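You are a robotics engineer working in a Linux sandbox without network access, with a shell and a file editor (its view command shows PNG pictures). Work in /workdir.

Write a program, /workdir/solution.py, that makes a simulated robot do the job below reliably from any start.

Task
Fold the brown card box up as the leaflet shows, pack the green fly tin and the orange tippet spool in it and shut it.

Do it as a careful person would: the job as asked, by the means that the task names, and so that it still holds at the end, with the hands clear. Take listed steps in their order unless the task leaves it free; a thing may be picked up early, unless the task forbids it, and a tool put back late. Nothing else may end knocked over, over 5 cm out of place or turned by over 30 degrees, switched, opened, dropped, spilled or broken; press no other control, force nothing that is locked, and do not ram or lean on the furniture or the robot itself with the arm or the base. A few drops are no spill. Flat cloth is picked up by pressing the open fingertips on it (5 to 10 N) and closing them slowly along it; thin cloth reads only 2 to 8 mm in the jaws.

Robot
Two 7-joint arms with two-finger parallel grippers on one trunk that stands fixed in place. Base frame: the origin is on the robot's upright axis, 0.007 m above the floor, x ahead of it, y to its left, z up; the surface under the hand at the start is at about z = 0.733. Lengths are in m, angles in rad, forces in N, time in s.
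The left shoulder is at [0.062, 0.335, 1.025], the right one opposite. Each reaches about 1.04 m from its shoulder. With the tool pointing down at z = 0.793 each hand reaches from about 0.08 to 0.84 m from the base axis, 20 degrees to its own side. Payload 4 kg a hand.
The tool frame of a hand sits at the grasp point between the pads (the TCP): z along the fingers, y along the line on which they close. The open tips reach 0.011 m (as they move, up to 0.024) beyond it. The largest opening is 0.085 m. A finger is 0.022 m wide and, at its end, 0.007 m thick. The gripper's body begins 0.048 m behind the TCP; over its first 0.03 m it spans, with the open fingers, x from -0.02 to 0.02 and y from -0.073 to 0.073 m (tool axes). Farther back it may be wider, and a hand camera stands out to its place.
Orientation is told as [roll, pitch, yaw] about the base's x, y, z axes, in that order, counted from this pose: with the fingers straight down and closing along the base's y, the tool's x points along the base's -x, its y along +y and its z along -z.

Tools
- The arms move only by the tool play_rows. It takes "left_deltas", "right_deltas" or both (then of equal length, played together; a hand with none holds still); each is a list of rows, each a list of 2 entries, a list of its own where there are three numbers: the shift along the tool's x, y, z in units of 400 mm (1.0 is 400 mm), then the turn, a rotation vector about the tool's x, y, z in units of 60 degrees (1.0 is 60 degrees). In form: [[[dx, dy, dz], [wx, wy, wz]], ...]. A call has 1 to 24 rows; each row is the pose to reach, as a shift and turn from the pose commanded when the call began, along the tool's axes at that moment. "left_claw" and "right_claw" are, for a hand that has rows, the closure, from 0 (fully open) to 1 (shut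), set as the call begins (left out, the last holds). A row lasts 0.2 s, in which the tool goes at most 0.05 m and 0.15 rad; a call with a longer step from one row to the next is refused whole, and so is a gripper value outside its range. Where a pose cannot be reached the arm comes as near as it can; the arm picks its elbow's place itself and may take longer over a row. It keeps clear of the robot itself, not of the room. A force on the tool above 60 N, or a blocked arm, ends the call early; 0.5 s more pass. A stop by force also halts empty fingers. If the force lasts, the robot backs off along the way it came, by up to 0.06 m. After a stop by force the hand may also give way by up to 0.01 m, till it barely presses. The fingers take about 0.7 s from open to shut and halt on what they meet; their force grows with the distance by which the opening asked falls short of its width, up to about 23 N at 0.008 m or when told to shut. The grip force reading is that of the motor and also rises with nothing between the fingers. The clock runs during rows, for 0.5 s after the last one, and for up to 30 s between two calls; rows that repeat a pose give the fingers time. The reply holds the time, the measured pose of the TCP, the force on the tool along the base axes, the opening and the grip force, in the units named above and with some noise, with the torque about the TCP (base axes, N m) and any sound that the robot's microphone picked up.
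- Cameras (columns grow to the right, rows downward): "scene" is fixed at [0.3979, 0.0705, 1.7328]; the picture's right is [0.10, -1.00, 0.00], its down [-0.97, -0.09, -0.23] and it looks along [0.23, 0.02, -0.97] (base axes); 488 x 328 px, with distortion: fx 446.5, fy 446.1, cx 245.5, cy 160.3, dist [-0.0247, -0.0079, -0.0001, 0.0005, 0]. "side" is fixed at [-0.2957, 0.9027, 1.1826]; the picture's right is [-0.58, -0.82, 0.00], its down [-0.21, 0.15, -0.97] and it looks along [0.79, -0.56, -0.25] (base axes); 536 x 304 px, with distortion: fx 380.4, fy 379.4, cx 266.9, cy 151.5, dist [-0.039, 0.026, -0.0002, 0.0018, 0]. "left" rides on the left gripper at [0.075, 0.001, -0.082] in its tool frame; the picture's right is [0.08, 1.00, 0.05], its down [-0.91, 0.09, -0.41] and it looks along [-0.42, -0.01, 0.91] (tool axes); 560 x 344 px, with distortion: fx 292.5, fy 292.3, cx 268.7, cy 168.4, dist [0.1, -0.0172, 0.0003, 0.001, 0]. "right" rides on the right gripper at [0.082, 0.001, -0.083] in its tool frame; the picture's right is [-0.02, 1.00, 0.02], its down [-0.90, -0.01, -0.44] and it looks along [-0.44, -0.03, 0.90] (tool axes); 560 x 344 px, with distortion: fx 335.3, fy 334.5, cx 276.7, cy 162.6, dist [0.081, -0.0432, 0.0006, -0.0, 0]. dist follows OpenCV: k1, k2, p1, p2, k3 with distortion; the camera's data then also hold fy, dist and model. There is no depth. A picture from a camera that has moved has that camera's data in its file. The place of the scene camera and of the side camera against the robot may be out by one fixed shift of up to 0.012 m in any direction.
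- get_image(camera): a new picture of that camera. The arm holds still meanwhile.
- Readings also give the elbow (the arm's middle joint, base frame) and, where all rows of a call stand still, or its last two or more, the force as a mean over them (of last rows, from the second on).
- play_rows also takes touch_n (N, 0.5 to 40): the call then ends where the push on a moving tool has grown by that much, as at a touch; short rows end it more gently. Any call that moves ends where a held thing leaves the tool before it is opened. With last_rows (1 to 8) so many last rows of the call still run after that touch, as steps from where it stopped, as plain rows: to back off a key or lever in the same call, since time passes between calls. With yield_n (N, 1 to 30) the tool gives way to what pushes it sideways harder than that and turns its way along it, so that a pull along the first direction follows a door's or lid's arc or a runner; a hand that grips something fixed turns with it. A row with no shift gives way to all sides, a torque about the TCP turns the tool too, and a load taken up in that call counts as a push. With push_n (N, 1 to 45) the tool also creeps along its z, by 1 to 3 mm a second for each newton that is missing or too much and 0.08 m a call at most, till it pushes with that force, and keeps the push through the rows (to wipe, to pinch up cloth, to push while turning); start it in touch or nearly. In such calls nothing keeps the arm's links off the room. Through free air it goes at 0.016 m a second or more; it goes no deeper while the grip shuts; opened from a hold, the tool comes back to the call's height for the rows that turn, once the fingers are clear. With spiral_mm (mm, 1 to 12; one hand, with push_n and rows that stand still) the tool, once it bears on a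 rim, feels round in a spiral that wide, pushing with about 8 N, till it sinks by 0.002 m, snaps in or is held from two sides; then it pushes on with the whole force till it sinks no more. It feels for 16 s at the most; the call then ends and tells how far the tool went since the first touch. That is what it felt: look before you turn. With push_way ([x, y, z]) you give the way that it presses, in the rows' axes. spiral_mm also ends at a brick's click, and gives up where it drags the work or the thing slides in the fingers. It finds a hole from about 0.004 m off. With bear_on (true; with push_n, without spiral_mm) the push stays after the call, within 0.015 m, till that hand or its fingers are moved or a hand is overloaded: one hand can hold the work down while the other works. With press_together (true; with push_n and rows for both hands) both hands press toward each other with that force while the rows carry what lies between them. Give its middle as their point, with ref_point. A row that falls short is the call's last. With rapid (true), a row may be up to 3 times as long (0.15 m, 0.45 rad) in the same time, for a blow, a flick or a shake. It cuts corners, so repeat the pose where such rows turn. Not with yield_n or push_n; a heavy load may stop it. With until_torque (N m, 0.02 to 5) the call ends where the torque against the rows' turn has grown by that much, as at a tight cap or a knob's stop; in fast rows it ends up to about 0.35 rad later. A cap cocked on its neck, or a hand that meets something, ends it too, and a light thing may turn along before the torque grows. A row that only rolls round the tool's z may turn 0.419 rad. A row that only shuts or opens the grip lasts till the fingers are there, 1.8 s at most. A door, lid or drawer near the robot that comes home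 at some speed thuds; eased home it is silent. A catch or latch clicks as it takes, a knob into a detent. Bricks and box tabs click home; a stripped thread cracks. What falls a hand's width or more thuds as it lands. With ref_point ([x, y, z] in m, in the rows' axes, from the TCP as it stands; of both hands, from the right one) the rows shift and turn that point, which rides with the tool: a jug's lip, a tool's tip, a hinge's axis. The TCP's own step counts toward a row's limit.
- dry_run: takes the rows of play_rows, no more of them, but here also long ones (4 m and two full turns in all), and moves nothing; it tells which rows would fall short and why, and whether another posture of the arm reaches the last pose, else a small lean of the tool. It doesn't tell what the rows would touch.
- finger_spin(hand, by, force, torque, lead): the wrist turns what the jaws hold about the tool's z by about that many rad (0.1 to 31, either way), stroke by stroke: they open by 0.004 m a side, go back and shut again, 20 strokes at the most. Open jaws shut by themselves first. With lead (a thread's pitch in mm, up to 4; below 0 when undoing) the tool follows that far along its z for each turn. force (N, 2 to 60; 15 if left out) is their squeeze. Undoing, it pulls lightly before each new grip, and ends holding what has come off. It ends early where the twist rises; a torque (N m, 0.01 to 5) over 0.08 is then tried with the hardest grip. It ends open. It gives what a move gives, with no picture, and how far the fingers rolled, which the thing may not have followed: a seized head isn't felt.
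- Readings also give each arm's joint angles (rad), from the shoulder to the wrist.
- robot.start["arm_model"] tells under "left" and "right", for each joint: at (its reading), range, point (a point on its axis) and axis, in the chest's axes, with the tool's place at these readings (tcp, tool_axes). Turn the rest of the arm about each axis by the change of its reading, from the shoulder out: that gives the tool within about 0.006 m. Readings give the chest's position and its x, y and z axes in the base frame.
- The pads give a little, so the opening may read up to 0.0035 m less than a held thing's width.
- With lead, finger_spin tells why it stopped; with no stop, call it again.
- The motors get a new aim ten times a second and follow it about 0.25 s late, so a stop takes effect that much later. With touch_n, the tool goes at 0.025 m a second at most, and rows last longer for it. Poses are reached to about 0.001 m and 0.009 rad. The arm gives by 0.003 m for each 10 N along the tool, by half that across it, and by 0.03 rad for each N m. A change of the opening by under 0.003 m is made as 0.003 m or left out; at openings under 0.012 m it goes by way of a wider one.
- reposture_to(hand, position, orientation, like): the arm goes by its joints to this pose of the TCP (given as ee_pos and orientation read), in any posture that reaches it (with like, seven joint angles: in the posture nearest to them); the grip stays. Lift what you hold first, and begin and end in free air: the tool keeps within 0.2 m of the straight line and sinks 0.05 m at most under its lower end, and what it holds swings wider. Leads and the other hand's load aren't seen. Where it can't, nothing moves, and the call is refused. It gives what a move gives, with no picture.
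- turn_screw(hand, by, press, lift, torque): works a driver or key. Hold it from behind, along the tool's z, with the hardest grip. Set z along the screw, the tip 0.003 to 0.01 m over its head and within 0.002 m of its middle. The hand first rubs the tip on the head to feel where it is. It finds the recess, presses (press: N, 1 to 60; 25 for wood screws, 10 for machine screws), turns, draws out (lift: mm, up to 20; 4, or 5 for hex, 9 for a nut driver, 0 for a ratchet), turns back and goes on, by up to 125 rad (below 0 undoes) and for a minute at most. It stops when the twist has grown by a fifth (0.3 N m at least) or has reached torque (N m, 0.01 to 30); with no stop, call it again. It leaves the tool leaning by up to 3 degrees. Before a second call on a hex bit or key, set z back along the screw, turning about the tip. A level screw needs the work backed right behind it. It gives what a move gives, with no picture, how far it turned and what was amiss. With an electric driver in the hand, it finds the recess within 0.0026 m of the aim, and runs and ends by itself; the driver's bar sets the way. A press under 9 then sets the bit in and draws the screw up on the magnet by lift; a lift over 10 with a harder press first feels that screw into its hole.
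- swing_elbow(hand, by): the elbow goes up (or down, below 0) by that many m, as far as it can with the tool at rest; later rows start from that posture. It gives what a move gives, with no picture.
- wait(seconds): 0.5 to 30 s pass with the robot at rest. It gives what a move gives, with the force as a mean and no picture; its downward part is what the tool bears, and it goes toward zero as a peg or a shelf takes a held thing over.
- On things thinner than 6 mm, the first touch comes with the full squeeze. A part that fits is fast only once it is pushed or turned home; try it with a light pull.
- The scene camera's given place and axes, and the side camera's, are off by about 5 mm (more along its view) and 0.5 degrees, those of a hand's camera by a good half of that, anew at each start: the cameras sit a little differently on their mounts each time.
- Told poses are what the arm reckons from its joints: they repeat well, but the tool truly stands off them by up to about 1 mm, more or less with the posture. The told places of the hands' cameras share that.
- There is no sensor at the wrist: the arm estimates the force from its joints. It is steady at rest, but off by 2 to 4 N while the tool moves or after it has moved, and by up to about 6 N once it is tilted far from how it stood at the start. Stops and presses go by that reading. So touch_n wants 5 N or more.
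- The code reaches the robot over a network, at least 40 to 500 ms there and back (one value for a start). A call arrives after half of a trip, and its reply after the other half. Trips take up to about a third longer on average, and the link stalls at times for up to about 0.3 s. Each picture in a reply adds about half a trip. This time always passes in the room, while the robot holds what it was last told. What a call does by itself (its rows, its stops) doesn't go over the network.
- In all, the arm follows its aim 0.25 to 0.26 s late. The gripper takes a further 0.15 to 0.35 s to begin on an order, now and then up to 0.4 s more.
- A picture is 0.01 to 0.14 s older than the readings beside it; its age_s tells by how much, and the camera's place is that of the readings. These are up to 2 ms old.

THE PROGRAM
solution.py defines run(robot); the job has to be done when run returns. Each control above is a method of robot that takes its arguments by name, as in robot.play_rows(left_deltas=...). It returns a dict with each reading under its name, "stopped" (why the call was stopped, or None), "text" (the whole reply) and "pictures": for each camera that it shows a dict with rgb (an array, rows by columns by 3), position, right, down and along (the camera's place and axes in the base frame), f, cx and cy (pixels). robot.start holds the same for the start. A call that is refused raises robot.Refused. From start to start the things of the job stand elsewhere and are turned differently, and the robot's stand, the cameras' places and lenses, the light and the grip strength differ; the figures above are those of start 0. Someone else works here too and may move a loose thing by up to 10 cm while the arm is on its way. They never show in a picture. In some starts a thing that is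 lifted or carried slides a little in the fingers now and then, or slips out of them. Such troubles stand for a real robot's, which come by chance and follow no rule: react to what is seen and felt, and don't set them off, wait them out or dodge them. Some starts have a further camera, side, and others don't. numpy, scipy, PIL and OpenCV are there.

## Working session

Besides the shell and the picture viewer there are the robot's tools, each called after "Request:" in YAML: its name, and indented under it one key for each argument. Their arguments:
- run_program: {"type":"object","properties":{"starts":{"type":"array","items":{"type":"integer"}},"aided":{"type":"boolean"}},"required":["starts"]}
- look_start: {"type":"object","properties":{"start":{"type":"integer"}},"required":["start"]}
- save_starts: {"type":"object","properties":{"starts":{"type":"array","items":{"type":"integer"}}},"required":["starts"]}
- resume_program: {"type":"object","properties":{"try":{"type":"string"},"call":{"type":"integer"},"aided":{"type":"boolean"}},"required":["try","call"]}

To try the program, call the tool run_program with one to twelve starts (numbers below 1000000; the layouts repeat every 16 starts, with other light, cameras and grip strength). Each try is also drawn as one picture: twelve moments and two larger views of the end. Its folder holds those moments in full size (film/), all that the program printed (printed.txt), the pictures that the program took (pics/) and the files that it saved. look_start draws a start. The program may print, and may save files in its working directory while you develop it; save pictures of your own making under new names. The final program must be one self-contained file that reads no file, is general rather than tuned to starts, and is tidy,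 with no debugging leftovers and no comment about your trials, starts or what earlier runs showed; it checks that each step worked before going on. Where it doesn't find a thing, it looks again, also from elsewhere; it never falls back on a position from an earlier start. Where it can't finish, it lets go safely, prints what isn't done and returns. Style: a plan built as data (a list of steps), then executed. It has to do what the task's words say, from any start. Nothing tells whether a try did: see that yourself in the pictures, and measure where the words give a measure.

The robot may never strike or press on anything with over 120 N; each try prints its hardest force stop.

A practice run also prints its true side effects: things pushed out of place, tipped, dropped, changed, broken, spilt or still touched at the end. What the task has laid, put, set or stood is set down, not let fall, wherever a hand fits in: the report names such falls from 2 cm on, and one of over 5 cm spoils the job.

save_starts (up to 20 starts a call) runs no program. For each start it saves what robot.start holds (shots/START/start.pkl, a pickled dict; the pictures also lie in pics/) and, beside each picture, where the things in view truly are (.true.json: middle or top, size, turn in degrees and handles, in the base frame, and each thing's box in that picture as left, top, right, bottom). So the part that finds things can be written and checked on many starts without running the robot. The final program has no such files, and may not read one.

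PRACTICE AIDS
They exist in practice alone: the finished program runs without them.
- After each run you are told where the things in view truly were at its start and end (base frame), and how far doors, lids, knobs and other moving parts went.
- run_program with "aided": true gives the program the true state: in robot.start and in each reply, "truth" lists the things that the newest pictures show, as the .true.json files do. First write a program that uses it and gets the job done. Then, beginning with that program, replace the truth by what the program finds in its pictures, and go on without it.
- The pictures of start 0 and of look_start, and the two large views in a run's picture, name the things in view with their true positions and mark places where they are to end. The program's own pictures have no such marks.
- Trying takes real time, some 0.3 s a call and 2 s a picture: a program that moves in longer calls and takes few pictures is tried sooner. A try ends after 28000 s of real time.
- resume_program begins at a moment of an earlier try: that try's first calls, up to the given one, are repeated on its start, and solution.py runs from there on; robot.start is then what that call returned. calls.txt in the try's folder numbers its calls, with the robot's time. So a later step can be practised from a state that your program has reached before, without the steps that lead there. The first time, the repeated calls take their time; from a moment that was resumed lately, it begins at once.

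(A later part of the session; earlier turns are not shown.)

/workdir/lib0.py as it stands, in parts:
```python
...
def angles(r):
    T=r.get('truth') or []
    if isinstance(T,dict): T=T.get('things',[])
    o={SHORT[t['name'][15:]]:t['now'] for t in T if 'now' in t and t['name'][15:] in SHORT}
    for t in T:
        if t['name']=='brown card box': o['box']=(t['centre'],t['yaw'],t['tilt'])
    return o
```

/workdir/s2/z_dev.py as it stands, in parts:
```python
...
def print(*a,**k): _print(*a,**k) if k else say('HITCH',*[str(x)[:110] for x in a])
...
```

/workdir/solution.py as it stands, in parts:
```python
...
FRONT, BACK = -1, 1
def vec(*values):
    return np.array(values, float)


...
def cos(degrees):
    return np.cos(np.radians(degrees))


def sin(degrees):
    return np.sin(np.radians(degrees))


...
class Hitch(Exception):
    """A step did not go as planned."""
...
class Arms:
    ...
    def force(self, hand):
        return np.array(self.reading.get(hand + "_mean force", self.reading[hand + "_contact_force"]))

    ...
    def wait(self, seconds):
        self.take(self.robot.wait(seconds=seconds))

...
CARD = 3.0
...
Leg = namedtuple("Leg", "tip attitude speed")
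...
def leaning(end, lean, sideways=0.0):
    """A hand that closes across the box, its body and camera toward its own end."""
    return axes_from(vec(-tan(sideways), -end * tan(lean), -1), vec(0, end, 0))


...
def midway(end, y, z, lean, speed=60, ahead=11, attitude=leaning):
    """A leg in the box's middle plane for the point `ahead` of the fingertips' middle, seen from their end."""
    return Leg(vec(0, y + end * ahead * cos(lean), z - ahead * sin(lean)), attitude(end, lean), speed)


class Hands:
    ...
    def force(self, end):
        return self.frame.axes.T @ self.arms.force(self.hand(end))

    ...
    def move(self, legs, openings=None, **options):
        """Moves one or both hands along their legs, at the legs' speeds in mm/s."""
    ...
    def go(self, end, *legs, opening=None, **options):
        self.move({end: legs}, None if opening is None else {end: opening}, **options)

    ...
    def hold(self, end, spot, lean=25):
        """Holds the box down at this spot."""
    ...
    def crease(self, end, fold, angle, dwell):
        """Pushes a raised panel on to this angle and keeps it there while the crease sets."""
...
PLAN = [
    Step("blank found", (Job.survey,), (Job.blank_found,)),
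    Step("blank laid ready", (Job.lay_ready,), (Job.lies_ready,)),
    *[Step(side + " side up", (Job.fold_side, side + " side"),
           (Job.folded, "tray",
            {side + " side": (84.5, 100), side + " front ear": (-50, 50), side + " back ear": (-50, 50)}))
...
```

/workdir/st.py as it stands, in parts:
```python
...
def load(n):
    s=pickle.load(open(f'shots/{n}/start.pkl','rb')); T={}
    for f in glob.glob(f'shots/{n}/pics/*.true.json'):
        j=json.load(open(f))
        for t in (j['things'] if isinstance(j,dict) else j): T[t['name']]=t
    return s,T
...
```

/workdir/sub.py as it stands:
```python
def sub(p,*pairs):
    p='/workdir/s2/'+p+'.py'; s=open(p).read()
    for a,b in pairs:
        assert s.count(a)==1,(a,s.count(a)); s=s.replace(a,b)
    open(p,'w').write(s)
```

```bash
cd /workdir && cat > sides2.py <<'E'
import pickle,glob,sys
for d in [x for a in sys.argv[1:] for x in sorted(glob.glob(f'runs/{a}*'))]:
    V=[]
    try: f=open(d+'/views.pkl','rb')
    except: continue
    while 1:
        try: V.append(pickle.load(f))
        except Exception: break
    S={}
    for v in V:
        if v['true'] and ('side' in v['step'] or 'ear' in v['step'].split() or v['step']=='front wall up'): S[v['step']]=v['true'][2]
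    print(d[5:].ljust(13),*[k[0]+': '+' '.join(f"{a[k]:.1f}" for a in S.values() if a[k]>5) for k in ('near side','far side')],sep='  ')
E
python3 sides2.py 046_ 048_start23 049_start18 049_start21 052_start3 065_start8 077_
```

```text
046_start11    n: 93.0 92.9 92.9 85.3 85.3 86.3 86.3  f: 86.8 86.0 86.0 85.9 85.9 85.9
046_start13    n: 90.9 90.9 90.8 85.2 85.2 84.9 84.9  f: 87.1 86.2 86.2 86.0 86.0 86.0
046_start14    n: 93.3 93.1 93.1 85.5 85.5 86.8 86.8  f: 86.9 86.5 86.5 85.2 85.2 85.2
046_start15    n: 88.0 88.0 87.9  f: 88.7 88.6
046_start16    n: 88.1 88.1 88.0 83.6 83.6 84.5 84.5  f: 86.7 85.8 85.8 85.2 85.2 85.2
046_start4     n: 87.4 87.4 87.4 83.4 83.4 85.1 85.1  f: 86.5 86.1 86.1 85.4 85.4 85.4
046_start7     n: 92.8 92.4 92.4 86.0 86.0 86.6 86.6  f: 87.0 86.4 86.4 85.9 85.9 85.9
046_start8     n: 86.3 86.3 86.3 83.6 83.6 83.1 83.1  f: 87.2 86.7 86.7 86.6 86.6 86.5
048_start23    n: 91.7 90.1 90.1 84.3 84.3 84.9 84.9  f: 87.0 85.8 85.8 85.8 85.7 85.7
049_start18    n: 88.2 88.2 88.2 83.4 83.4 83.9 83.9  f: 86.8 85.0 85.0 84.3 84.3 84.2
049_start21    n: 86.9 86.8 86.8 84.0 84.0 84.0 84.0  f: 87.2 85.6 85.6 86.0 86.0 86.0
052_start32    n: 87.3 87.3 87.3 85.4 85.4 84.8 84.8  f: 86.8 85.1 85.1 84.5 84.5 84.5
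052_start33    n: 86.2 86.2 86.2 83.0 83.0 83.3 83.3  f: 86.8 86.3 86.3 85.9 85.9 85.9
052_start34    n: 87.2 87.1 87.1 83.3 83.3 84.4 84.4  f: 87.2 85.1 85.1 85.8 85.8 85.8
052_start35    n: 84.7 84.6 84.6 83.5 83.4 84.3 84.3  f: 87.0 84.9 84.9 85.0 85.0 85.0
052_start36    n: 84.5 84.5 84.5 83.2 83.2 84.2 84.2  f: 86.9 85.8 85.8 85.0 85.0 85.0
052_start37    n: 87.4 87.4 87.4 84.5 84.5 84.5 84.5  f: 86.9 84.6 84.6 85.4 85.4 85.4
052_start38    n: 86.0 86.0 86.0 83.4 83.4 83.6 83.6  f: 86.7 85.9 85.9 84.7 84.7 84.7
065_start8     n: 84.4 84.4 84.4 83.1 83.1 82.0 82.0  f: 87.1 85.8 85.8 85.9 85.9 85.2
077_start85    n: 86.3 86.3 86.2 83.1 83.1 82.6 82.5  f: 89.8 87.3 87.3 87.4 87.4 87.4
```

```bash
cd /workdir && ./V 077_start85 4; ./V 077_start85 5; ./V 046_start11 5;  ./V 046_start11 7; ./V 046_start14 5
```

```text
== 4 far front ear in (call 86)
#87 166s fold_ear: F[-59.9 -130.1 99.9]f[0 3 -1]w52 
#88 169s hold: B[-52.7 20.3 5.4]f[4 4 18] 
#89 170s bear: B[-52.7 20.2 5.3]f[1 4 27] 
#90 172s fold_ear: F[-168.3 -108.4 23.0]f[1 1 1]w52 
#91 174s fold_ear: F[-110.9 -113.6 22.6]f[-1 1 -1]w52 FFE=26 
#92 176s fold_ear: F[-91.1 -98.2 22.9]f[1 1 -0]w52 FFE=55 
#93 178s fold_ear: F[-81.2 -36.9 22.4]f[-1 1 1]w52 FFE=133 
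#94 179s fold_ear: F[-83.5 -37.0 22.5]f[-1 2 1]w22 FFE=151 
#95 186s fold_ear: 
#96 189s fold_ear: F[-89.2 -85.6 85.1]f[0 2 -1]w38 FS=87 FFE=89 
#97 190s let_go: F[-89.9 -85.8 94.5]f[0 2 -2]w38 B[-53.1 20.4 15.6]f[-1 -1 0] 
   seen-true [1.8 0.8 0.3 -0.1]
== 5 near front ear in (call 100)
== 5 near front ear in (call 100)
#101 194s fold_ear: F[60.0 -130.6 100.0]f[-1 2 -0]w52 
#102 196s hold: B[55.4 20.1 5.6]f[4 4 25] NS=84 
#103 198s bear: B[55.4 20.1 5.5]f[-0 4 30] 
#104 200s fold_ear: F[155.2 -114.2 23.7]f[-0 1 0]w52 
#105 202s fold_ear: F[110.6 -113.7 23.2]f[1 3 -0]w52 NFE=27 
#106 203s fold_ear: F[89.4 -98.1 23.0]f[1 -2 -0]w52 NFE=56 
#107 205s fold_ear: F[81.3 -37.1 22.7]f[0 1 1]w52 NFE=134 
#108 206s fold_ear: F[85.7 -36.5 24.1]f[6 -1 3]w22 NFE=156 
#109 213s fold_ear: 
#110 216s fold_ear: F[88.2 -85.3 85.4]f[0 2 -1]w38 NFE=92 
#111 217s let_go: F[87.5 -85.2 95.6]f[1 2 0]w38 B[54.7 20.0 15.9]f[2 1 1] 
   seen-true [1.8 0.7 0.3 -0.1] FFE=86/89
== 6 far back ear in (call 114)
== 5 near front ear in (call 101)
#102 184s fold_ear: F[59.4 -129.4 100.1]f[-0 1 -1]w52 box[-0.4 0.2 -0.7 -0.0] 
#103 187s hold: B[-0.3 15.3 6.2]f[6 5 19] 
#104 188s bear: B[-0.5 15.1 6.1]f[9 8 30] 
#105 190s fold_ear: F[181.3 -98.9 24.0]f[0 0 -1]w52 
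#106 193s fold_ear: F[111.0 -113.4 22.8]f[0 -0 -1]w52 NFE=21 
#107 194s fold_ear: F[90.6 -97.8 22.9]f[-0 -1 -2]w52 B[-1.8 14.2 6.2]f[7 6 29] box[-1.9 -0.9 -1.0 -0.1] NFE=52 
#108 196s fold_ear: F[81.4 -36.4 22.7]f[-0 -1 -0]w52 NS=91 NFE=138 
#109 197s fold_ear: F[82.4 -36.6 22.8]f[-1 1 -1]w21 NS=87 NFE=154 
#110 204s fold_ear: F[82.7 -36.6 23.2]f[-1 -0 -0]w24 NFE=152 
#111 206s fold_ear: F[88.3 -85.3 85.1]f[-0 -0 -2]w38 NS=85 NFE=89 
#112 208s let_go: F[88.4 -85.1 94.9]f[-1 -1 -2]w38 B[-2.5 14.0 16.1]f[1 1 1] 
   seen-true [0.5 -0.5 0.7 -0.2]
== 6 far back ear in (call 115)
== 7 near back ear in (call 129)
#130 240s fold_ear: B[60.2 130.9 99.9]f[-0 -0 -0]w52 
#131 243s hold: F[-0.6 -14.7 6.1]f[6 -3 18] 
#132 244s bear: F[-0.7 -14.7 5.9]f[10 -5 31] 
#133 246s fold_ear: B[180.1 101.4 22.5]f[1 0 1]w52 
#134 247s fold_ear: B[111.8 114.4 22.7]f[3 0 1]w52 NS=92 NBE=21 
#135 248s fold_ear: B[91.0 98.1 23.0]f[1 2 0]w52 NBE=51 
#136 250s fold_ear: B[82.1 36.9 22.9]f[1 2 1]w52 NBE=137 
#137 252s fold_ear: B[82.4 37.9 23.5]f[0 1 1]w25 NS=90 NBE=150 
#138 258s fold_ear: B[82.7 37.4 23.8]f[1 1 0]w23 NS=88 
#139 262s fold_ear: B[88.0 85.1 84.9]f[1 1 -0]w38 NBE=85 
#140 264s let_go: F[-1.2 -13.6 16.5]f[-0 0 -2] B[87.7 85.3 94.1]f[1 -0 -0]w38 
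   seen-true [0.4 -0.2 0.7 -0.0]
== 8 front wall up (call 143)
== 5 near front ear in (call 101)
#102 175s fold_ear: F[60.0 -129.7 100.6]f[-0 1 1]w53 B[2.3 102.6 120.4]f[1 -1 -1] box[0.3 1.5 -0.5 0.0] 
#103 178s hold: B[-0.8 14.9 6.2]f[6 2 15] 
#104 179s bear: B[-0.8 14.9 6.1]f[10 5 28] 
#105 180s fold_ear: F[181.7 -100.6 23.4]f[-0 -0 2]w53 
#106 182s fold_ear: F[111.5 -112.8 23.2]f[-2 0 2]w53 box[-1.1 0.4 -0.5 -0.2] NFE=20 
#107 184s fold_ear: F[91.3 -97.7 23.3]f[1 -2 2]w52 B[-1.9 14.3 6.2]f[9 4 28] NFE=50 
#108 185s fold_ear: F[82.3 -36.3 23.2]f[-1 -1 1]w53 NS=90 NFE=137 
#109 187s fold_ear: F[82.9 -36.4 23.6]f[-0 -0 1]w23 NS=86 NFE=152 
#110 193s fold_ear: 
#111 196s fold_ear: F[88.9 -85.2 85.1]f[-2 -1 1]w38 NFE=90 
#112 197s let_go: F[88.7 -84.8 95.4]f[-1 0 0]w38 B[-2.8 13.7 15.9]f[2 -1 -1] 
   seen-true [-0.1 -1.0 0.5 0.1]
== 6 far back ear in (call 115)
```

```bash
cd /workdir && python3 - <<'E'
from sub import sub
sub('g_job',
('''        self.hold(-end, (side * 54, -end * 30), 20)''','''        self.hold(-end, (side * 52 - 2, -end * 30), 20)'''),
('''    def roll_inner_wall(self):
        """Rolls the inner wall over the ears, pressing close to its crease."""
        self.go(FRONT, midway(FRONT, -180, 60, 30, 150), midway(FRONT, -145, 60, 30, 100))
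        for place in [(-105, 74, 30), (-80, 84, 30), (-56, 82, 28), (-36, 74, 22)]:
            self.go(FRONT, midway(FRONT, *place, 50))
        for place in [(-47, 65, 20), (-53, 60, 18), (-55, 53, 16), (-54, 46, 14), (-51, 41, 12), (-47, 36, 8),
                      (-44, 31, 3), (-43, 25, 0)]:
            self.go(FRONT, midway(FRONT, *place, 40, -11))
''','''    def square_sides(self):
        """Squeezes the sides upright, since a side that leans out lifts its ear into the inner wall's way."""
        def leg(end, x, z, speed):
            return Leg(vec(end * x, 0, z), leaning(end, 20), speed)

        ends = (FRONT, BACK)
        self.move({end: [leg(end, 122, 110, 200), leg(end, 122, 50, 130), leg(end, 99, 50, 25)] for end in ends})
        self.arms.wait(3)
        self.move({end: [leg(end, 112, 50, 25), leg(end, 118, 120, 150)] for end in ends})

    def stroke(self, places, ahead):
        """Takes an edge of the front hand's fingertips through rows of (y, z, lean), unless the card jams."""
        for place in places:
            self.go(FRONT, midway(FRONT, *place, 50 if ahead > 0 else 40, ahead))
            if self.force(FRONT)[2] > 36:
                raise Hitch("the inner wall jams")

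    def roll_inner_wall(self):
        """Rolls the inner wall over the ears, pressing close to its crease, or on it if that is bent already."""
        if self.angles["wall top"] + self.angles["inner wall"] < 70:
            self.go(FRONT, midway(FRONT, -180, 60, 30, 150), midway(FRONT, -145, 60, 30, 100))
            self.stroke([(-105, 74, 30), (-80, 84, 30), (-56, 82, 28), (-36, 74, 22)], 11)
            self.stroke([(-47, 65, 20), (-53, 60, 18), (-55, 53, 16), (-54, 46, 14)], -11)
        else:
            self.go(FRONT, midway(FRONT, -150, 30, 40, 150), midway(FRONT, -115, 30, 40, 100))
            self.stroke([(-90, 42, 40), (-65, 50, 40), (-64, 58, 40), (-60, 64, 40), (-52, 70, 40)], 11)
            self.stroke([(-59, 59, 28), (-56, 54, 16), (-55, 51, 10)], 0)
            self.arms.wait(4)
            self.stroke([(-60, 55, 12), (-52, 54, 14), (-50, 46, 14)], -11)
        self.stroke([(-51, 41, 12), (-47, 36, 8), (-44, 31, 3), (-43, 25, 0)], -11)
'''),
('''        self.go(FRONT, midway(FRONT, -190, 120, 25, 240))
        self.hold(BACK, (0, 52))''','''        self.square_sides()
        self.go(FRONT, midway(FRONT, -190, 120, 25, 240))
        self.hold(BACK, (0, 52))'''))
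sub('z_dev',("c=PLAN[first-1].check; say","c=PLAN[first-(RESUME['relook']==1)].check; say"),
 ("if abs(v-DEV.prev.get(k,0))>1.5:","if abs(v-DEV.prev.get(k,0))>(0.7 if 'side' in k else 1.5):"))
E
LAST=10 ./B 077_start85 9; sed -i "s/^RESUME={/RESUME={'relook':2,/" solution.py
```

```text
== 9 inner wall locked (call 169)
```

Request:
resume_program:
  try: "076_start85"
  call: 211
  aided: true

```text
start 85: the program ran to its end; ended at 730 s after 215 calls; force stops 3, the hardest at 62 N; side effects: none; picture: runs/080_start85/film.png
truly, at the start (base frame, m): brown card box middle [0.547, -0.087, 0.748], turned 157.0 degrees; green fly tin middle [0.64, 0.277, 0.754], turned 83.0 degrees; brown card box inside top [0.547, -0.089, 0.749], turned 157.0 degrees; orange tippet spool middle [0.57, -0.399, 0.754], turned -111.0 degrees; brown card box left lid wing middle [0.576, -0.296, 0.748], turned to 0.0 degrees (shut 90.0, open 0.0); brown card box lid flap middle [0.447, -0.327, 0.748], turned to -0.0 degrees (shut 90.0, open 0.0); brown card box lid middle [0.479, -0.252, 0.748], turned to -0.0 degrees (shut 90.0, open 0.0); brown card box right front ear middle [0.472, 0.042, 0.748], turned to -0.0 degrees (shut 90.0, open 0.0); brown card box inner wall middle [0.607, 0.054, 0.748], turned to -0.0 degrees (shut 90.0, open 0.0); brown card box wall top middle [0.595, 0.026, 0.748], turned to -0.0 degrees (shut 90.0, open 0.0); brown card box front wall middle [0.583, -0.002, 0.748], turned to -0.0 degrees (shut 90.0, open 0.0); brown card box back wall middle [0.512, -0.172, 0.748], turned to -0.0 degrees (shut 90.0, open 0.0); brown card box left back ear middle [0.622, -0.216, 0.748], turned to 0.0 degrees (shut 90.0, open 0.0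); brown card box right lid wing middle [0.379, -0.213, 0.748], turned to 0.0 degrees (shut 90.0, open 0.0); brown card box right side middle [0.437, -0.041, 0.748], turned to -0.0 degrees (shut 90.0, open 0.0); brown card box right back ear middle [0.403, -0.124, 0.748], turned to 0.0 degrees (shut 90.0, open 0.0)
truly, at the end (base frame, m): brown card box middle [0.489, -0.083, 0.748], turned -177.0 degrees; green fly tin middle [0.64, 0.277, 0.754], turned 83.0 degrees; brown card box inside top [0.489, -0.084, 0.75], turned -177.0 degrees; orange tippet spool middle [0.57, -0.399, 0.754], turned -111.0 degrees; brown card box wall top middle [0.483, 0.015, 0.795], turned to 35.4 degrees (shut 90.0, open 0.0); brown card box inner wall middle [0.485, -0.009, 0.811], turned to 63.5 degrees (shut 90.0, open 0.0); brown card box front wall middle [0.484, -0.002, 0.77], turned to 52.4 degrees (shut 90.0, open 0.0); brown card box lid middle [0.499, -0.261, 0.748], turned to -0.0 degrees (shut 90.0, open 0.0); brown card box back wall middle [0.494, -0.174, 0.748], turned to -0.0 degrees (shut 90.0, open 0.0); brown card box right front ear middle [0.422, -0.026, 0.777], turned to 89.9 degrees (shut 90.0, open 0.0); brown card box left back ear middle [0.555, -0.141, 0.776], turned to 87.8 degrees (shut 90.0, open 0.0); brown card box right back ear middle [0.429, -0.147, 0.777], turned to 90.0 degrees (shut 90.0, open 0.0); brown card box left front ear middle [0.548, -0.019, 0.776], turned to 91.5 degrees (shut 90.0, open 0.0); brown card box left lid wing middle [0.606, -0.258, 0.748], turned to 0.1 degrees (shut 90.0, open 0.0); brown card box lid flap middle [0.503, -0.342, 0.748], turned to 0.0 degrees (shut 90.0, open 0.0); brown card box right lid wing middle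 [0.392, -0.27, 0.748], turned to 0.1 degrees (shut 90.0, open 0.0)
truly, parts that move: brown card box left lid wing turns from 90 (shut) to 0 (open) degrees: 0 at the start, 0 to 0.1 on the way, 0.1 at the end; brown card box lid flap turns from 90 (shut) to 0 (open) degrees: -0 at the start, -0 to -0 on the way, 0 at the end; brown card box lid turns from 90 (shut) to 0 (open) degrees: -0 at the start, -0.1 to -0 on the way, -0 at the end; brown card box right front ear turns from 90 (shut) to 0 (open) degrees: -0 at the start, -0 to 140 on the way, 89.9 at the end; brown card box inner wall turns from 90 (shut) to 0 (open) degrees: -0 at the start, -0 to 124 on the way, 63.5 at the end; brown card box wall top turns from 90 (shut) to 0 (open) degrees: -0 at the start, -0 to 62.9 on the way, 35.4 at the end; brown card box front wall turns from 90 (shut) to 0 (open) degrees: -0 at the start, -0 to 92.2 on the way, 52.4 at the end; brown card box back wall turns from 90 (shut) to 0 (open) degrees: -0 at the start, -0 to 6.9 on the way, -0 at the end
```

```bash
cd /workdir && cut -c1-160 runs/080_start85/log.txt | head -70
```

```text
#170 384s stand_back: F[-0.6 -100.2 119.8]f[1 3 0] B[-0.3 188.9 119.2]f[1 -0 3] box[-6.9 -21.0 -0.3 0.6] FW=40 WT=28 IW=64 FS=89 FFE=88 NS=88 NFE=88 tin[-178 -3
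   seen-true [2.0 0.7 0.3 0.1] WT=85/28 IW=2/64 FBE=85/0
CHECK False
== 9 inner wall locked (call 172)
#173 389s square_sides: F[-103.2 -1.1 51.6]f[-4 2 -2] B[103.0 -0.5 48.2]f[9 1 2] box[-0.9 -1.5 -0.3 0.5] FS=92 FBE=88 NS=92 NBE=90 
#174 392s square_sides: 
#175 394s square_sides: F[-117.7 -0.1 120.1]f[2 2 -2] B[117.9 -1.0 119.2]f[-1 1 -0] FS=90 NS=88 
#176 396s lock_inner_wall: F[-0.3 -200.0 115.1]f[0 1 0] 
#177 399s hold: B[1.8 41.8 6.4]f[5 3 27] 
#178 400s bear: B[1.8 41.7 6.3]f[-1 1 29] 
#179 403s roll_inner_wall: F[-0.4 -123.9 23.0]f[-1 0 0] 
#180 404s stroke: F[-1.0 -99.1 35.2]f[-0 1 1] FW=60 
#181 405s stroke: F[-0.2 -74.0 42.9]f[3 0 -2] FW=90 NFE=90 
#182 406s stroke: F[-1.2 -73.7 51.3]f[-0 1 -3] 
#183 407s stroke: F[-0.8 -69.3 57.5]f[1 1 -4] B[1.6 42.0 6.8]f[0 2 32] box[-0.9 -0.6 3.4 0.6] BW=4 
#184 408s stroke: F[-0.8 -65.3 64.5]f[3 -6 1] box[-1.2 -0.1 7.4 0.4] BW=7 NFE=93 
#185 409s stroke: F[-1.3 -68.1 61.4]f[2 -12 5] box[-1.2 -0.1 4.7 0.4] BW=5 NFE=111 
#186 410s stroke: F[-2.6 -68.0 56.8]f[2 -20 7] B[1.6 46.0 6.4]f[1 7 30] box[-1.7 3.6 1.4 -0.2] BW=2 NFE=113 
#187 411s stroke: F[-2.7 -68.7 54.3]f[1 -21 10] B[1.6 47.4 6.2]f[2 10 31] box[-2.0 4.8 -0.3 -0.3] WT=30 
#188 416s roll_inner_wall: FS=89 NS=87 
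#189 417s stroke: F[-3.5 -64.8 59.9]f[1 -24 9] box[-2.1 6.0 2.4 -0.4] NFE=116 
#190 418s stroke: F[-5.9 -60.6 61.4]f[1 -29 13] B[1.0 51.1 6.8]f[3 15 33] box[-3.5 8.7 3.4 -1.6] WT=32 BW=4 NFE=126 
#191 419s stroke: F[-6.6 -58.0 53.8]f[1 -27 12] box[-3.8 14.6 -0.3 -1.9] WT=33 BW=0 NFE=135 
#192 420s stroke: F[-6.7 -58.0 54.1]f[3 -28 22] B[0.8 50.6 6.2]f[1 16 30] 
#193 420s stroke: F[-7.0 -56.3 54.3]f[4 -33 33] box[-4.1 16.4 -0.6 -2.2] FW=92 
#194 422s stroke: F[-7.6 -53.2 53.9]f[-0 1 0] B[-0.2 51.8 6.7]f[1 2 4] box[-3.2 35.6 -0.3 -2.5] FW=77 WT=32 NS=86 NFE=95 stopped in row 1 (left hand): the force
HITCH inner wall locked: stopped in row 1 (left hand): the force on the tool passed its limit at 60 N (the readings 
#195 423s let_go: F[-8.4 -53.7 64.6]f[0 1 -1] B[0.3 51.3 15.7]f[0 1 -0] box[-3.2 45.6 -0.3 -2.7] FW=52 NFE=90 
#196 425s stand_back: F[-1.1 -100.8 120.5]f[1 -0 0] B[0.1 190.7 119.2]f[1 2 1] 
#197 426s stand_back: 
#198 428s stand_back: 
   !! share 0.80
#201 432s clear_view: F[-2.4 -510.2 276.1]f[2 2 -2] 
#202 435s clear_view: B[71.2 442.7 275.7]f[-2 -2 1] 
#204 438s stand_back: F[-0.4 -100.2 119.6]f[2 1 -0] B[0.1 189.5 119.7]f[-1 1 2] box[-1.7 -0.5 -0.3 0.1] 
   seen-true [2.0 0.6 0.3 -0.0] WT=88/31 IW=2/63 FFE=86/89 FBE=85/88
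#207 443s slide: F[-4.2 41.1 6.9]f[0 0 10] B[3.8 226.1 6.6]f[1 0 19] box[-6.5 30.9 -0.6 -2.2] 
#208 446s slide: F[-0.7 13.9 7.0]f[-0 6 11] B[-0.9 201.1 6.4]f[1 11 17] box[-4.7 6.6 -0.3 -0.6] 
#209 447s slide: F[1.5 1.3 6.8]f[-0 4 12] B[-1.0 187.7 6.5]f[1 10 17] box[-3.3 -4.5 -0.6 -0.2] 
#210 448s let_go: F[1.1 1.0 16.1]f[2 1 -1] B[-0.9 187.7 16.3]f[0 2 1] 
#211 450s stand_back: F[-0.9 -101.4 120.9]f[1 2 0] B[-0.2 189.6 120.6]f[1 2 0] 
   seen-true [1.8 0.7 0.3 -0.0] WT=87/31 IW=2/63 FFE=86/89 FBE=85/88
#214 454s square_sides: F[-103.4 -1.7 50.7]f[-5 1 -1] B[102.4 0.2 49.7]f[7 2 7] box[-0.9 -0.7 -0.3 1.3] FS=92 NS=92 
#215 458s square_sides: 
#216 460s square_sides: F[-118.4 -0.6 120.4]f[0 2 -0] B[118.3 -0.2 120.5]f[-0 0 0] FS=90 NS=88 
#217 462s lock_inner_wall: F[0.1 -200.2 115.3]f[0 3 -2] 
#218 465s hold: B[0.9 41.8 6.6]f[0 2 22] 
#219 466s bear: B[0.9 41.7 6.5]f[1 4 31] 
#220 469s roll_inner_wall: F[0.4 -123.3 23.0]f[1 2 -2] 
#221 470s stroke: F[0.8 -98.8 34.6]f[0 0 -1] FW=59 
#222 472s stroke: F[0.3 -74.9 42.5]f[-0 -0 -1] FW=90 
#223 472s stroke: F[0.3 -73.1 50.0]f[-0 -0 -2] 
#224 473s stroke: F[0.3 -70.0 56.4]f[1 -3 -3] box[-1.4 -0.5 2.7 1.0] BW=3 
#225 474s stroke: F[0.1 -65.2 64.4]f[2 -9 1] B[0.8 41.8 7.6]f[1 5 33] box[-1.4 -0.1 6.7 1.0] BW=7 NFE=95 
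#226 475s stroke: F[-0.5 -68.0 60.6]f[4 -13 4] box[-1.7 -0.0 4.4 0.7] FW=91 BW=4 NFE=112 
#227 476s stroke: F[-2.4 -68.6 55.8]f[-0 -19 5] B[-0.1 45.6 6.6]f[1 8 31] box[-3.2 3.4 0.7 0.0] BW=1 NFE=114 
#228 477s stroke: F[-3.0 -69.2 54.3]f[2 -20 9] 
#229 482s roll_inner_wall: B[-0.6 47.1 6.2]f[2 10 31] box[-3.6 5.3 -0.3 0.0] FS=89 NS=87 
#230 483s stroke: F[-3.6 -65.0 60.0]f[1 -23 7] box[-3.8 5.4 2.7 -0.1] BW=3 NFE=116 
#231 484s stroke: F[-5.3 -60.3 60.7]f[1 -29 10] B[-1.9 51.4 6.6]f[2 17 33] box[-5.2 9.5 3.4 -0.6] NFE=129 
#232 485s stroke: F[-6.3 -61.5 53.9]f[1 -32 14] box[-5.7 11.1 -0.3 -0.9] WT=34 BW=1 NFE=140 
#233 486s stroke: F[-6.4 -61.1 53.6]f[3 -33 23] NS=86 
#234 486s stroke: F[-7.6 -59.1 54.3]f[4 -38 34] box[-6.5 13.6 -0.6 -1.3] 
#235 487s stroke: F[-8.2 -56.4 55.1]f[1 0 3] B[-3.8 53.6 6.9]f[1 3 7] box[-6.9 22.8 -0.6 -1.7] FW=86 WT=32 IW=62 NFE=93 stopped in row 1 (left hand): the force 
HITCH inner wall locked: stopped in row 1 (left hand): the force on the tool passed its limit at 62 N (the readings 
#236 488s let_go: F[-9.2 -58.0 64.4]f[1 1 -1] B[-3.5 52.8 15.2]f[1 0 0] box[-6.9 42.7 -0.3 -1.8] FW=52 NFE=90 
#237 490s stand_back: F[-0.3 -101.6 118.9]f[1 2 -0] B[0.0 189.6 118.7]f[2 1 2] 
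#238 491s stand_back: F[0.3 -100.4 119.2]f[0 2 -1] 
#239 492s stand_back: B[0.1 189.9 120.2]f[2 2 1] 
   !! share 0.79
```

```bash
cd /workdir && python3 - <<'E'
from sub import sub
sub('g_job',
('''        if self.angles["wall top"] + self.angles["inner wall"] < 70:''','''        if not self.attempt or self.angles["wall top"] + self.angles["inner wall"] < 60:'''),
('''            self.go(FRONT, midway(FRONT, -150, 30, 40, 150), midway(FRONT, -115, 30, 40, 100))
            self.stroke([(-90, 42, 40), (-65, 50, 40), (-64, 58, 40), (-60, 64, 40), (-52, 70, 40)], 11)
            self.stroke([(-59, 59, 28), (-56, 54, 16), (-55, 51, 10)], 0)
            self.arms.wait(4)
            self.stroke([(-60, 55, 12), (-52, 54, 14), (-50, 46, 14)], -11)
''','''            arc = np.linspace(self.angles["front wall"] + 4, 94, 5)
            self.go(FRONT, midway(FRONT, *on_top(arc[0], 85), 150, -11))
            self.stroke([on_top(angle, 58) for angle in arc] + [(-58, 54, 8), (-58, 50, 8)], -11)
            self.arms.wait(4)
            self.stroke([(-53, 54, 10), (-50, 48, 12)], -11)
'''),
('''or on it if that is bent already."""
''','''or on it if that is bent already."""
        def on_top(angle, radius):
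            return -64 - radius * cos(angle), CARD / 2 + radius * sin(angle), min(102 - angle, 45)

'''))
sub('z_dev',("    if RESUME and RESUME.get('relook'):\n","    if RESUME and RESUME.get('tries'): globals()['ATTEMPTS']=RESUME['tries']\n    if RESUME and RESUME.get('relook'):\n"))
E
LAST=10 ./B 077_start85 9; sed -i "s/^RESUME={/RESUME={'relook':2,'tries':(1,),/" solution.py
```

```text
== 9 inner wall locked (call 169)
```

Request:
resume_program:
  try: "076_start85"
  call: 211
  aided: true

```text
start 85: the program ran to its end; ended at 424 s after 26 calls; force stops 0; side effects: none; picture: runs/081_start85/film.png
truly, at the start (base frame, m): brown card box middle [0.547, -0.087, 0.748], turned 157.0 degrees; green fly tin middle [0.64, 0.277, 0.754], turned 83.0 degrees; brown card box inside top [0.547, -0.089, 0.749], turned 157.0 degrees; orange tippet spool middle [0.57, -0.399, 0.754], turned -111.0 degrees; brown card box left lid wing middle [0.576, -0.296, 0.748], turned to 0.0 degrees (shut 90.0, open 0.0); brown card box lid flap middle [0.447, -0.327, 0.748], turned to -0.0 degrees (shut 90.0, open 0.0); brown card box lid middle [0.479, -0.252, 0.748], turned to -0.0 degrees (shut 90.0, open 0.0); brown card box right front ear middle [0.472, 0.042, 0.748], turned to -0.0 degrees (shut 90.0, open 0.0); brown card box inner wall middle [0.607, 0.054, 0.748], turned to -0.0 degrees (shut 90.0, open 0.0); brown card box wall top middle [0.595, 0.026, 0.748], turned to -0.0 degrees (shut 90.0, open 0.0); brown card box front wall middle [0.583, -0.002, 0.748], turned to -0.0 degrees (shut 90.0, open 0.0); brown card box back wall middle [0.512, -0.172, 0.748], turned to -0.0 degrees (shut 90.0, open 0.0); brown card box left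 back ear middle [0.622, -0.216, 0.748], turned to 0.0 degrees (shut 90.0, open 0.0); brown card box right lid wing middle [0.379, -0.213, 0.748], turned to 0.0 degrees (shut 90.0, open 0.0); brown card box right side middle [0.437, -0.041, 0.748], turned to -0.0 degrees (shut 90.0, open 0.0); brown card box right back ear middle [0.403, -0.124, 0.748], turned to 0.0 degrees (shut 90.0, open 0.0)
truly, at the end (base frame, m): brown card box middle [0.488, -0.03, 0.748], turned -175.0 degrees; green fly tin middle [0.64, 0.277, 0.754], turned 83.0 degrees; brown card box inside top [0.488, -0.032, 0.75], turned -175.0 degrees; orange tippet spool middle [0.57, -0.399, 0.754], turned -111.0 degrees; brown card box inner wall middle [0.482, 0.044, 0.81], turned to 71.0 degrees (shut 90.0, open 0.0); brown card box wall top middle [0.479, 0.068, 0.795], turned to 31.4 degrees (shut 90.0, open 0.0); brown card box front wall middle [0.481, 0.051, 0.77], turned to 51.6 degrees (shut 90.0, open 0.0); brown card box left front ear middle [0.545, 0.036, 0.776], turned to 88.5 degrees (shut 90.0, open 0.0); brown card box right front ear middle [0.42, 0.024, 0.777], turned to 90.1 degrees (shut 90.0, open 0.0); brown card box lid middle [0.504, -0.208, 0.748], turned to -0.0 degrees (shut 90.0, open 0.0); brown card box lid flap middle [0.512, -0.29, 0.748], turned to 0.0 degrees (shut 90.0, open 0.0); brown card box back wall middle [0.497, -0.122, 0.748], turned to 0.0 degrees (shut 90.0, open 0.0); brown card box right lid wing middle [0.398, -0.221, 0.748], turned to 0.1 degrees (shut 90.0, open 0.0); brown card box left side middle [0.58, -0.022, 0.776], turned to 89.5 degrees (shut 90.0, open 0.0); brown card box left lid wing middle [0.611, -0.201, 0.748], turned to 0.1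 degrees (shut 90.0, open 0.0); brown card box right side middle [0.396, -0.039, 0.776], turned to 87.9 degrees (shut 90.0, open 0.0)
truly, parts that move: brown card box left lid wing turns from 90 (shut) to 0 (open) degrees: 0 at the start, 0 to 0.1 on the way, 0.1 at the end; brown card box lid flap turns from 90 (shut) to 0 (open) degrees: -0 at the start, -0 to -0 on the way, 0 at the end; brown card box lid turns from 90 (shut) to 0 (open) degrees: -0 at the start, -0 to -0 on the way, -0 at the end; brown card box right front ear turns from 90 (shut) to 0 (open) degrees: -0 at the start, -0 to 96.5 on the way, 90.1 at the end; brown card box inner wall turns from 90 (shut) to 0 (open) degrees: -0 at the start, -0 to 85.6 on the way, 71 at the end; brown card box wall top turns from 90 (shut) to 0 (open) degrees: -0 at the start, -0 to 41.8 on the way, 31.4 at the end; brown card box front wall turns from 90 (shut) to 0 (open) degrees: -0 at the start, -0 to 66.6 on the way, 51.6 at the end; brown card box back wall turns from 90 (shut) to 0 (open) degrees: -0 at the start, -0 to -0 on the way, 0 at the end
```

```bash
cd /workdir && cut -c1-160 runs/081_start85/log.txt | sed -n 8,70p
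```

```text
#176 397s lock_inner_wall: F[-0.3 -199.4 115.1]f[1 1 1] 
#177 399s hold: B[1.7 41.7 6.3]f[4 2 25] 
#178 401s bear: B[1.6 41.7 6.2]f[-0 3 30] 
#179 402s roll_inner_wall: F[-0.7 -117.5 68.6]f[1 2 -1] 
#180 404s stroke: F[-0.7 -100.3 51.8]f[2 -4 6] WT=37 IW=67 
#181 405s stroke: F[-0.8 -89.2 60.6]f[3 -3 6] FW=52 WT=40 
#182 406s stroke: F[-0.8 -75.2 64.5]f[1 -1 6] FW=64 WT=42 IW=71 
#183 407s stroke: F[-0.9 -62.0 63.7]f[2 -1 3] FW=67 WT=36 IW=76 
#184 409s stroke: F[0.1 -49.3 60.9]f[-1 1 1] FW=59 IW=80 
#185 410s stroke: F[-0.2 -47.1 58.3]f[2 -0 6] IW=84 NS=90 
#186 411s stroke: F[-0.2 -47.0 58.1]f[4 -1 13] 
#187 416s roll_inner_wall: FW=61 
#188 417s stroke: F[-1.0 -43.3 58.5]f[2 -2 6] FFE=92 NFE=93 
#189 418s stroke: F[-1.2 -42.0 58.3]f[5 -6 16] FW=63 FS=90 FFE=94 
#190 418s stroke: F[-1.3 -41.7 58.0]f[8 -7 27] NFE=95 
#191 419s stroke: F[-1.3 -40.6 57.0]f[9 -14 37] WT=34 IW=86 FFE=95 
HITCH inner wall locked: the inner wall jams
#192 420s let_go: F[-1.9 -39.9 67.2]f[1 2 0] B[1.6 41.0 14.7]f[0 -1 0] FW=56 IW=77 FS=90 FFE=89 NS=88 NFE=90 
#193 423s stand_back: F[-0.6 -99.3 120.9]f[-0 1 -2] B[-0.1 189.5 119.1]f[0 -1 1] FW=52 WT=31 IW=71 
   seen-true [1.7 0.9 0.3 -0.1] WT=85/31 IW=13/71 FBE=85/88
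FAILED inner wall locked
real 54
```

```bash
cd /workdir && python3 - <<'E'
from sub import sub
sub('g_job',
('''            arc = np.linspace(self.angles["front wall"] + 4, 94, 5)
            self.go(FRONT, midway(FRONT, *on_top(arc[0], 85), 150, -11))
            self.stroke([on_top(angle, 58) for angle in arc] + [(-58, 54, 8), (-58, 50, 8)], -11)
            self.arms.wait(4)
            self.stroke([(-53, 54, 10), (-50, 48, 12)], -11)
''','''            arc = np.linspace(self.angles["front wall"] + 2, 92, 5)
            self.go(FRONT, midway(FRONT, *on_top(arc[0], 85), 150, 0))
            self.stroke([on_top(angle, 58) for angle in arc] + [(-59, 56, 30), (-56, 53, 15), (-54, 51, 0)], 0)
            self.arms.wait(6)
            self.stroke([(-58, 55, 0), (-52, 54, 4), (-50, 48, 10)], -11)
'''),
('''min(102 - angle, 45)''','''48'''))
E
LAST=10 ./B 077_start85 9; sed -i "s/^RESUME={/RESUME={'relook':2,'tries':(1,),/" solution.py
```

```text
== 9 inner wall locked (call 169)
```

Request:
resume_program:
  try: "076_start85"
  call: 211
  aided: true

```text
start 85: the program ran to its end; ended at 472 s after 54 calls; force stops 0; side effects: none; picture: runs/082_start85/film.png
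truly, at the start (base frame, m): brown card box middle [0.547, -0.087, 0.748], turned 157.0 degrees; green fly tin middle [0.64, 0.277, 0.754], turned 83.0 degrees; brown card box inside top [0.547, -0.089, 0.749], turned 157.0 degrees; orange tippet spool middle [0.57, -0.399, 0.754], turned -111.0 degrees; brown card box left lid wing middle [0.576, -0.296, 0.748], turned to 0.0 degrees (shut 90.0, open 0.0); brown card box lid flap middle [0.447, -0.327, 0.748], turned to -0.0 degrees (shut 90.0, open 0.0); brown card box lid middle [0.479, -0.252, 0.748], turned to -0.0 degrees (shut 90.0, open 0.0); brown card box right front ear middle [0.472, 0.042, 0.748], turned to -0.0 degrees (shut 90.0, open 0.0); brown card box inner wall middle [0.607, 0.054, 0.748], turned to -0.0 degrees (shut 90.0, open 0.0); brown card box wall top middle [0.595, 0.026, 0.748], turned to -0.0 degrees (shut 90.0, open 0.0); brown card box front wall middle [0.583, -0.002, 0.748], turned to -0.0 degrees (shut 90.0, open 0.0); brown card box back wall middle [0.512, -0.172, 0.748], turned to -0.0 degrees (shut 90.0, open 0.0); brown card box left back ear middle [0.622, -0.216, 0.748], turned to 0.0 degrees (shut 90.0, open 0.0); brown card box right lid wing middle [0.379, -0.213, 0.748], turned to 0.0 degrees (shut 90.0, open 0.0); brown card box right side middle [0.437, -0.041, 0.748], turned to -0.0 degrees (shut 90.0, open 0.0); brown card box right back ear middle [0.403, -0.124, 0.748], turned to 0.0 degrees (shut 90.0, open 0.0)
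truly, at the end (base frame, m): brown card box middle [0.488, -0.028, 0.748], turned -175.0 degrees; green fly tin middle [0.64, 0.277, 0.754], turned 83.0 degrees; brown card box inside top [0.488, -0.03, 0.75], turned -175.0 degrees; orange tippet spool middle [0.57, -0.399, 0.754], turned -111.0 degrees; brown card box inner wall middle [0.479, 0.062, 0.81], turned to 64.7 degrees (shut 90.0, open 0.0); brown card box wall top middle [0.477, 0.079, 0.787], turned to 28.3 degrees (shut 90.0, open 0.0); brown card box front wall middle [0.479, 0.057, 0.766], turned to 40.0 degrees (shut 90.0, open 0.0); brown card box left front ear middle [0.544, 0.039, 0.776], turned to 88.4 degrees (shut 90.0, open 0.0); brown card box right front ear middle [0.418, 0.027, 0.777], turned to 87.5 degrees (shut 90.0, open 0.0); brown card box lid middle [0.505, -0.206, 0.748], turned to -0.1 degrees (shut 90.0, open 0.0); brown card box lid flap middle [0.513, -0.287, 0.748], turned to 0.0 degrees (shut 90.0, open 0.0); brown card box back wall middle [0.496, -0.12, 0.748], turned to 0.0 degrees (shut 90.0, open 0.0); brown card box right lid wing middle [0.398, -0.219, 0.748], turned to 0.1 degrees (shut 90.0, open 0.0); brown card box left side middle [0.579, -0.019, 0.776], turned to 89.5 degrees (shut 90.0, open 0.0); brown card box left lid wing middle [0.612, -0.198, 0.748], turned to 0.1 degrees (shut 90.0, open 0.0); brown card box right side middle [0.395, -0.037, 0.776], turned to 87.1 degrees (shut 90.0, open 0.0)
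truly, parts that move: brown card box left lid wing turns from 90 (shut) to 0 (open) degrees: 0 at the start, 0 to 0.1 on the way, 0.1 at the end; brown card box lid flap turns from 90 (shut) to 0 (open) degrees: -0 at the start, -0 to -0 on the way, 0 at the end; brown card box lid turns from 90 (shut) to 0 (open) degrees: -0 at the start, -0.1 to -0 on the way, -0.1 at the end; brown card box right front ear turns from 90 (shut) to 0 (open) degrees: -0 at the start, -0 to 98.4 on the way, 87.5 at the end; brown card box inner wall turns from 90 (shut) to 0 (open) degrees: -0 at the start, -0 to 125.1 on the way, 64.7 at the end; brown card box wall top turns from 90 (shut) to 0 (open) degrees: -0 at the start, -0 to 57.9 on the way, 28.3 at the end; brown card box front wall turns from 90 (shut) to 0 (open) degrees: -0 at the start, -0 to 90.8 on the way, 40 at the end; brown card box back wall turns from 90 (shut) to 0 (open) degrees: -0 at the start, -0 to 2.6 on the way, 0 at the end
```

```bash
cd /workdir && cut -c1-160 runs/082_start85/log.txt | sed -n 11,70p
```

```text
#179 402s roll_inner_wall: F[-0.5 -126.7 58.9]f[1 1 -1] 
#180 404s stroke: F[-0.7 -109.2 43.2]f[2 -4 7] WT=36 IW=66 
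#181 405s stroke: F[-0.9 -99.7 51.3]f[1 -3 5] FW=51 
#182 406s stroke: F[-0.9 -87.5 58.2]f[1 -1 5] FW=64 
#183 407s stroke: F[-1.4 -74.7 61.8]f[1 -0 5] FW=77 
#184 408s stroke: F[-1.2 -62.3 61.9]f[1 0 3] FW=90 
#185 410s stroke: F[-1.4 -61.1 60.7]f[4 -4 9] WT=45 FFE=90 NFE=90 
#186 411s stroke: F[-1.3 -60.0 60.2]f[5 -11 12] WT=54 FFE=99 NFE=98 
#187 412s stroke: F[-2.3 -57.4 60.3]f[3 -8 16] WT=56 
#188 419s roll_inner_wall: 
#189 420s stroke: F[-2.8 -47.4 61.3]f[-0 -3 7] WT=49 
#190 421s stroke: F[-0.6 -40.9 56.2]f[0 0 2] FW=76 WT=41 IW=79 FFE=90 NS=89 NFE=90 
#191 422s stroke: F[-0.8 -37.4 54.9]f[0 1 6] WT=39 IW=84 
#192 423s stroke: F[-1.0 -36.8 54.6]f[3 1 18] FW=78 WT=34 IW=90 NS=90 
#193 423s stroke: F[-2.0 -32.5 50.8]f[2 1 18] FW=80 WT=30 IW=97 
#194 424s stroke: F[-0.5 -30.9 34.5]f[1 1 3] FW=87 WT=40 IW=107 FS=90 NS=90 
#195 425s stroke: F[-0.8 -31.3 27.1]f[1 1 3] WT=45 IW=109 
#196 426s bear: B[1.0 41.9 6.2]f[1 4 38] 
#197 427s draw_tabs: F[-0.6 -27.6 12.5]f[1 1 1] IW=111 
#198 428s draw_tabs: F[-0.9 -23.8 6.1]f[1 3 2] IW=108 
#199 429s draw_tabs: F[-0.6 -33.9 4.5]f[-1 5 1] FW=90 IW=120 
#200 430s draw: F[0.1 -40.4 5.6]f[1 6 0] B[1.0 41.6 6.2]f[1 1 40] WT=47 IW=125 
#201 432s draw: F[-0.1 -44.2 5.9]f[1 8 -1] B[0.9 41.5 6.3]f[1 -2 39] WT=53 
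#202 433s draw: F[-0.2 -46.0 7.5]f[-0 14 -7] B[0.9 41.5 6.6]f[1 -5 41] box[-2.1 -0.9 1.4 0.9] WT=57 IW=122 
#203 434s draw: F[0.2 -46.0 9.5]f[-1 21 -8] B[1.0 41.3 6.8]f[-0 -8 42] BW=2 
#204 435s draw: F[0.8 -46.9 9.5]f[-2 26 -10] B[1.2 40.4 7.1]f[-1 -13 40] 
#205 436s draw: F[0.9 -47.2 9.7]f[-3 29 -12] B[1.3 40.1 7.1]f[-0 -15 42] box[-1.2 -2.1 2.4 1.4] 
#206 438s draw_tabs: F[-0.5 -33.0 13.0]f[-1 2 -1] B[1.1 40.2 6.4]f[-1 0 29] box[-1.2 -2.1 -0.3 1.4] WT=49 IW=113 BW=0 
#207 439s draw_tabs: F[-0.5 -34.5 74.2]f[-1 4 -2] FW=52 WT=32 IW=73 FS=90 NS=88 NFE=88 
#208 442s press_tabs: F[-1.0 -49.4 39.6]f[-1 1 -0] box[-1.1 -0.5 -0.3 1.4] FW=41 
#209 445s press_tabs: 
#210 446s press_tabs: F[-0.2 -49.5 71.0]f[-0 0 -2] 
#211 450s press_tabs: F[-0.9 -54.0 40.0]f[1 2 1] FW=39 IW=71 
#212 452s press_tabs: 
#213 454s press_tabs: F[-0.4 -53.5 71.5]f[0 1 -1] WT=31 
#214 457s press_tabs: F[-48.2 -56.8 52.4]f[7 -4 21] B[1.2 41.7 6.5]f[-1 1 26] IW=68 FS=92 
#215 460s press_tabs: 
#216 461s press_tabs: F[-48.5 -58.6 71.1]f[0 1 -0] WT=29 IW=66 FS=90 
#217 464s press_tabs: F[44.1 -57.4 50.6]f[0 -0 18] NS=92 
#218 467s press_tabs: 
#219 468s press_tabs: F[47.6 -58.0 70.7]f[0 1 -2] NS=87 
#220 469s let_go: F[46.5 -57.4 81.2]f[-0 2 -1] B[1.6 41.6 15.2]f[-1 1 2] IW=65 
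#221 471s stand_back: F[-1.0 -100.2 120.7]f[0 2 -1] B[-0.1 189.2 119.9]f[-0 -1 1] 
   seen-true [2.1 0.8 0.3 0.1] WT=84/28 IW=5/65 FBE=85/88
FAILED inner wall locked
real 131
```

```bash
cd /workdir && python3 - <<'E'
from sub import sub
sub('g_job',
('''            self.stroke([on_top(angle, 58) for angle in arc] + [(-59, 56, 30), (-56, 53, 15), (-54, 51, 0)], 0)
            self.arms.wait(6)
            self.stroke([(-58, 55, 0), (-52, 54, 4), (-50, 48, 10)], -11)
''','''            self.stroke([on_top(angle, 58) for angle in arc] + [(-62, 56, 30), (-63, 52, 12)], 0)
            self.go(FRONT, midway(FRONT, -61, 38, 2, 20, 0))
            self.arms.wait(8)
            self.stroke([(-70, 52, 0), (-58, 52, 0), (-52, 50, 4), (-51, 46, 10)], -11)
'''))
E
LAST=10 ./B 077_start85 9; sed -i "s/^RESUME={/RESUME={'relook':2,'tries':(1,),/" solution.py
```

```text
== 9 inner wall locked (call 169)
```

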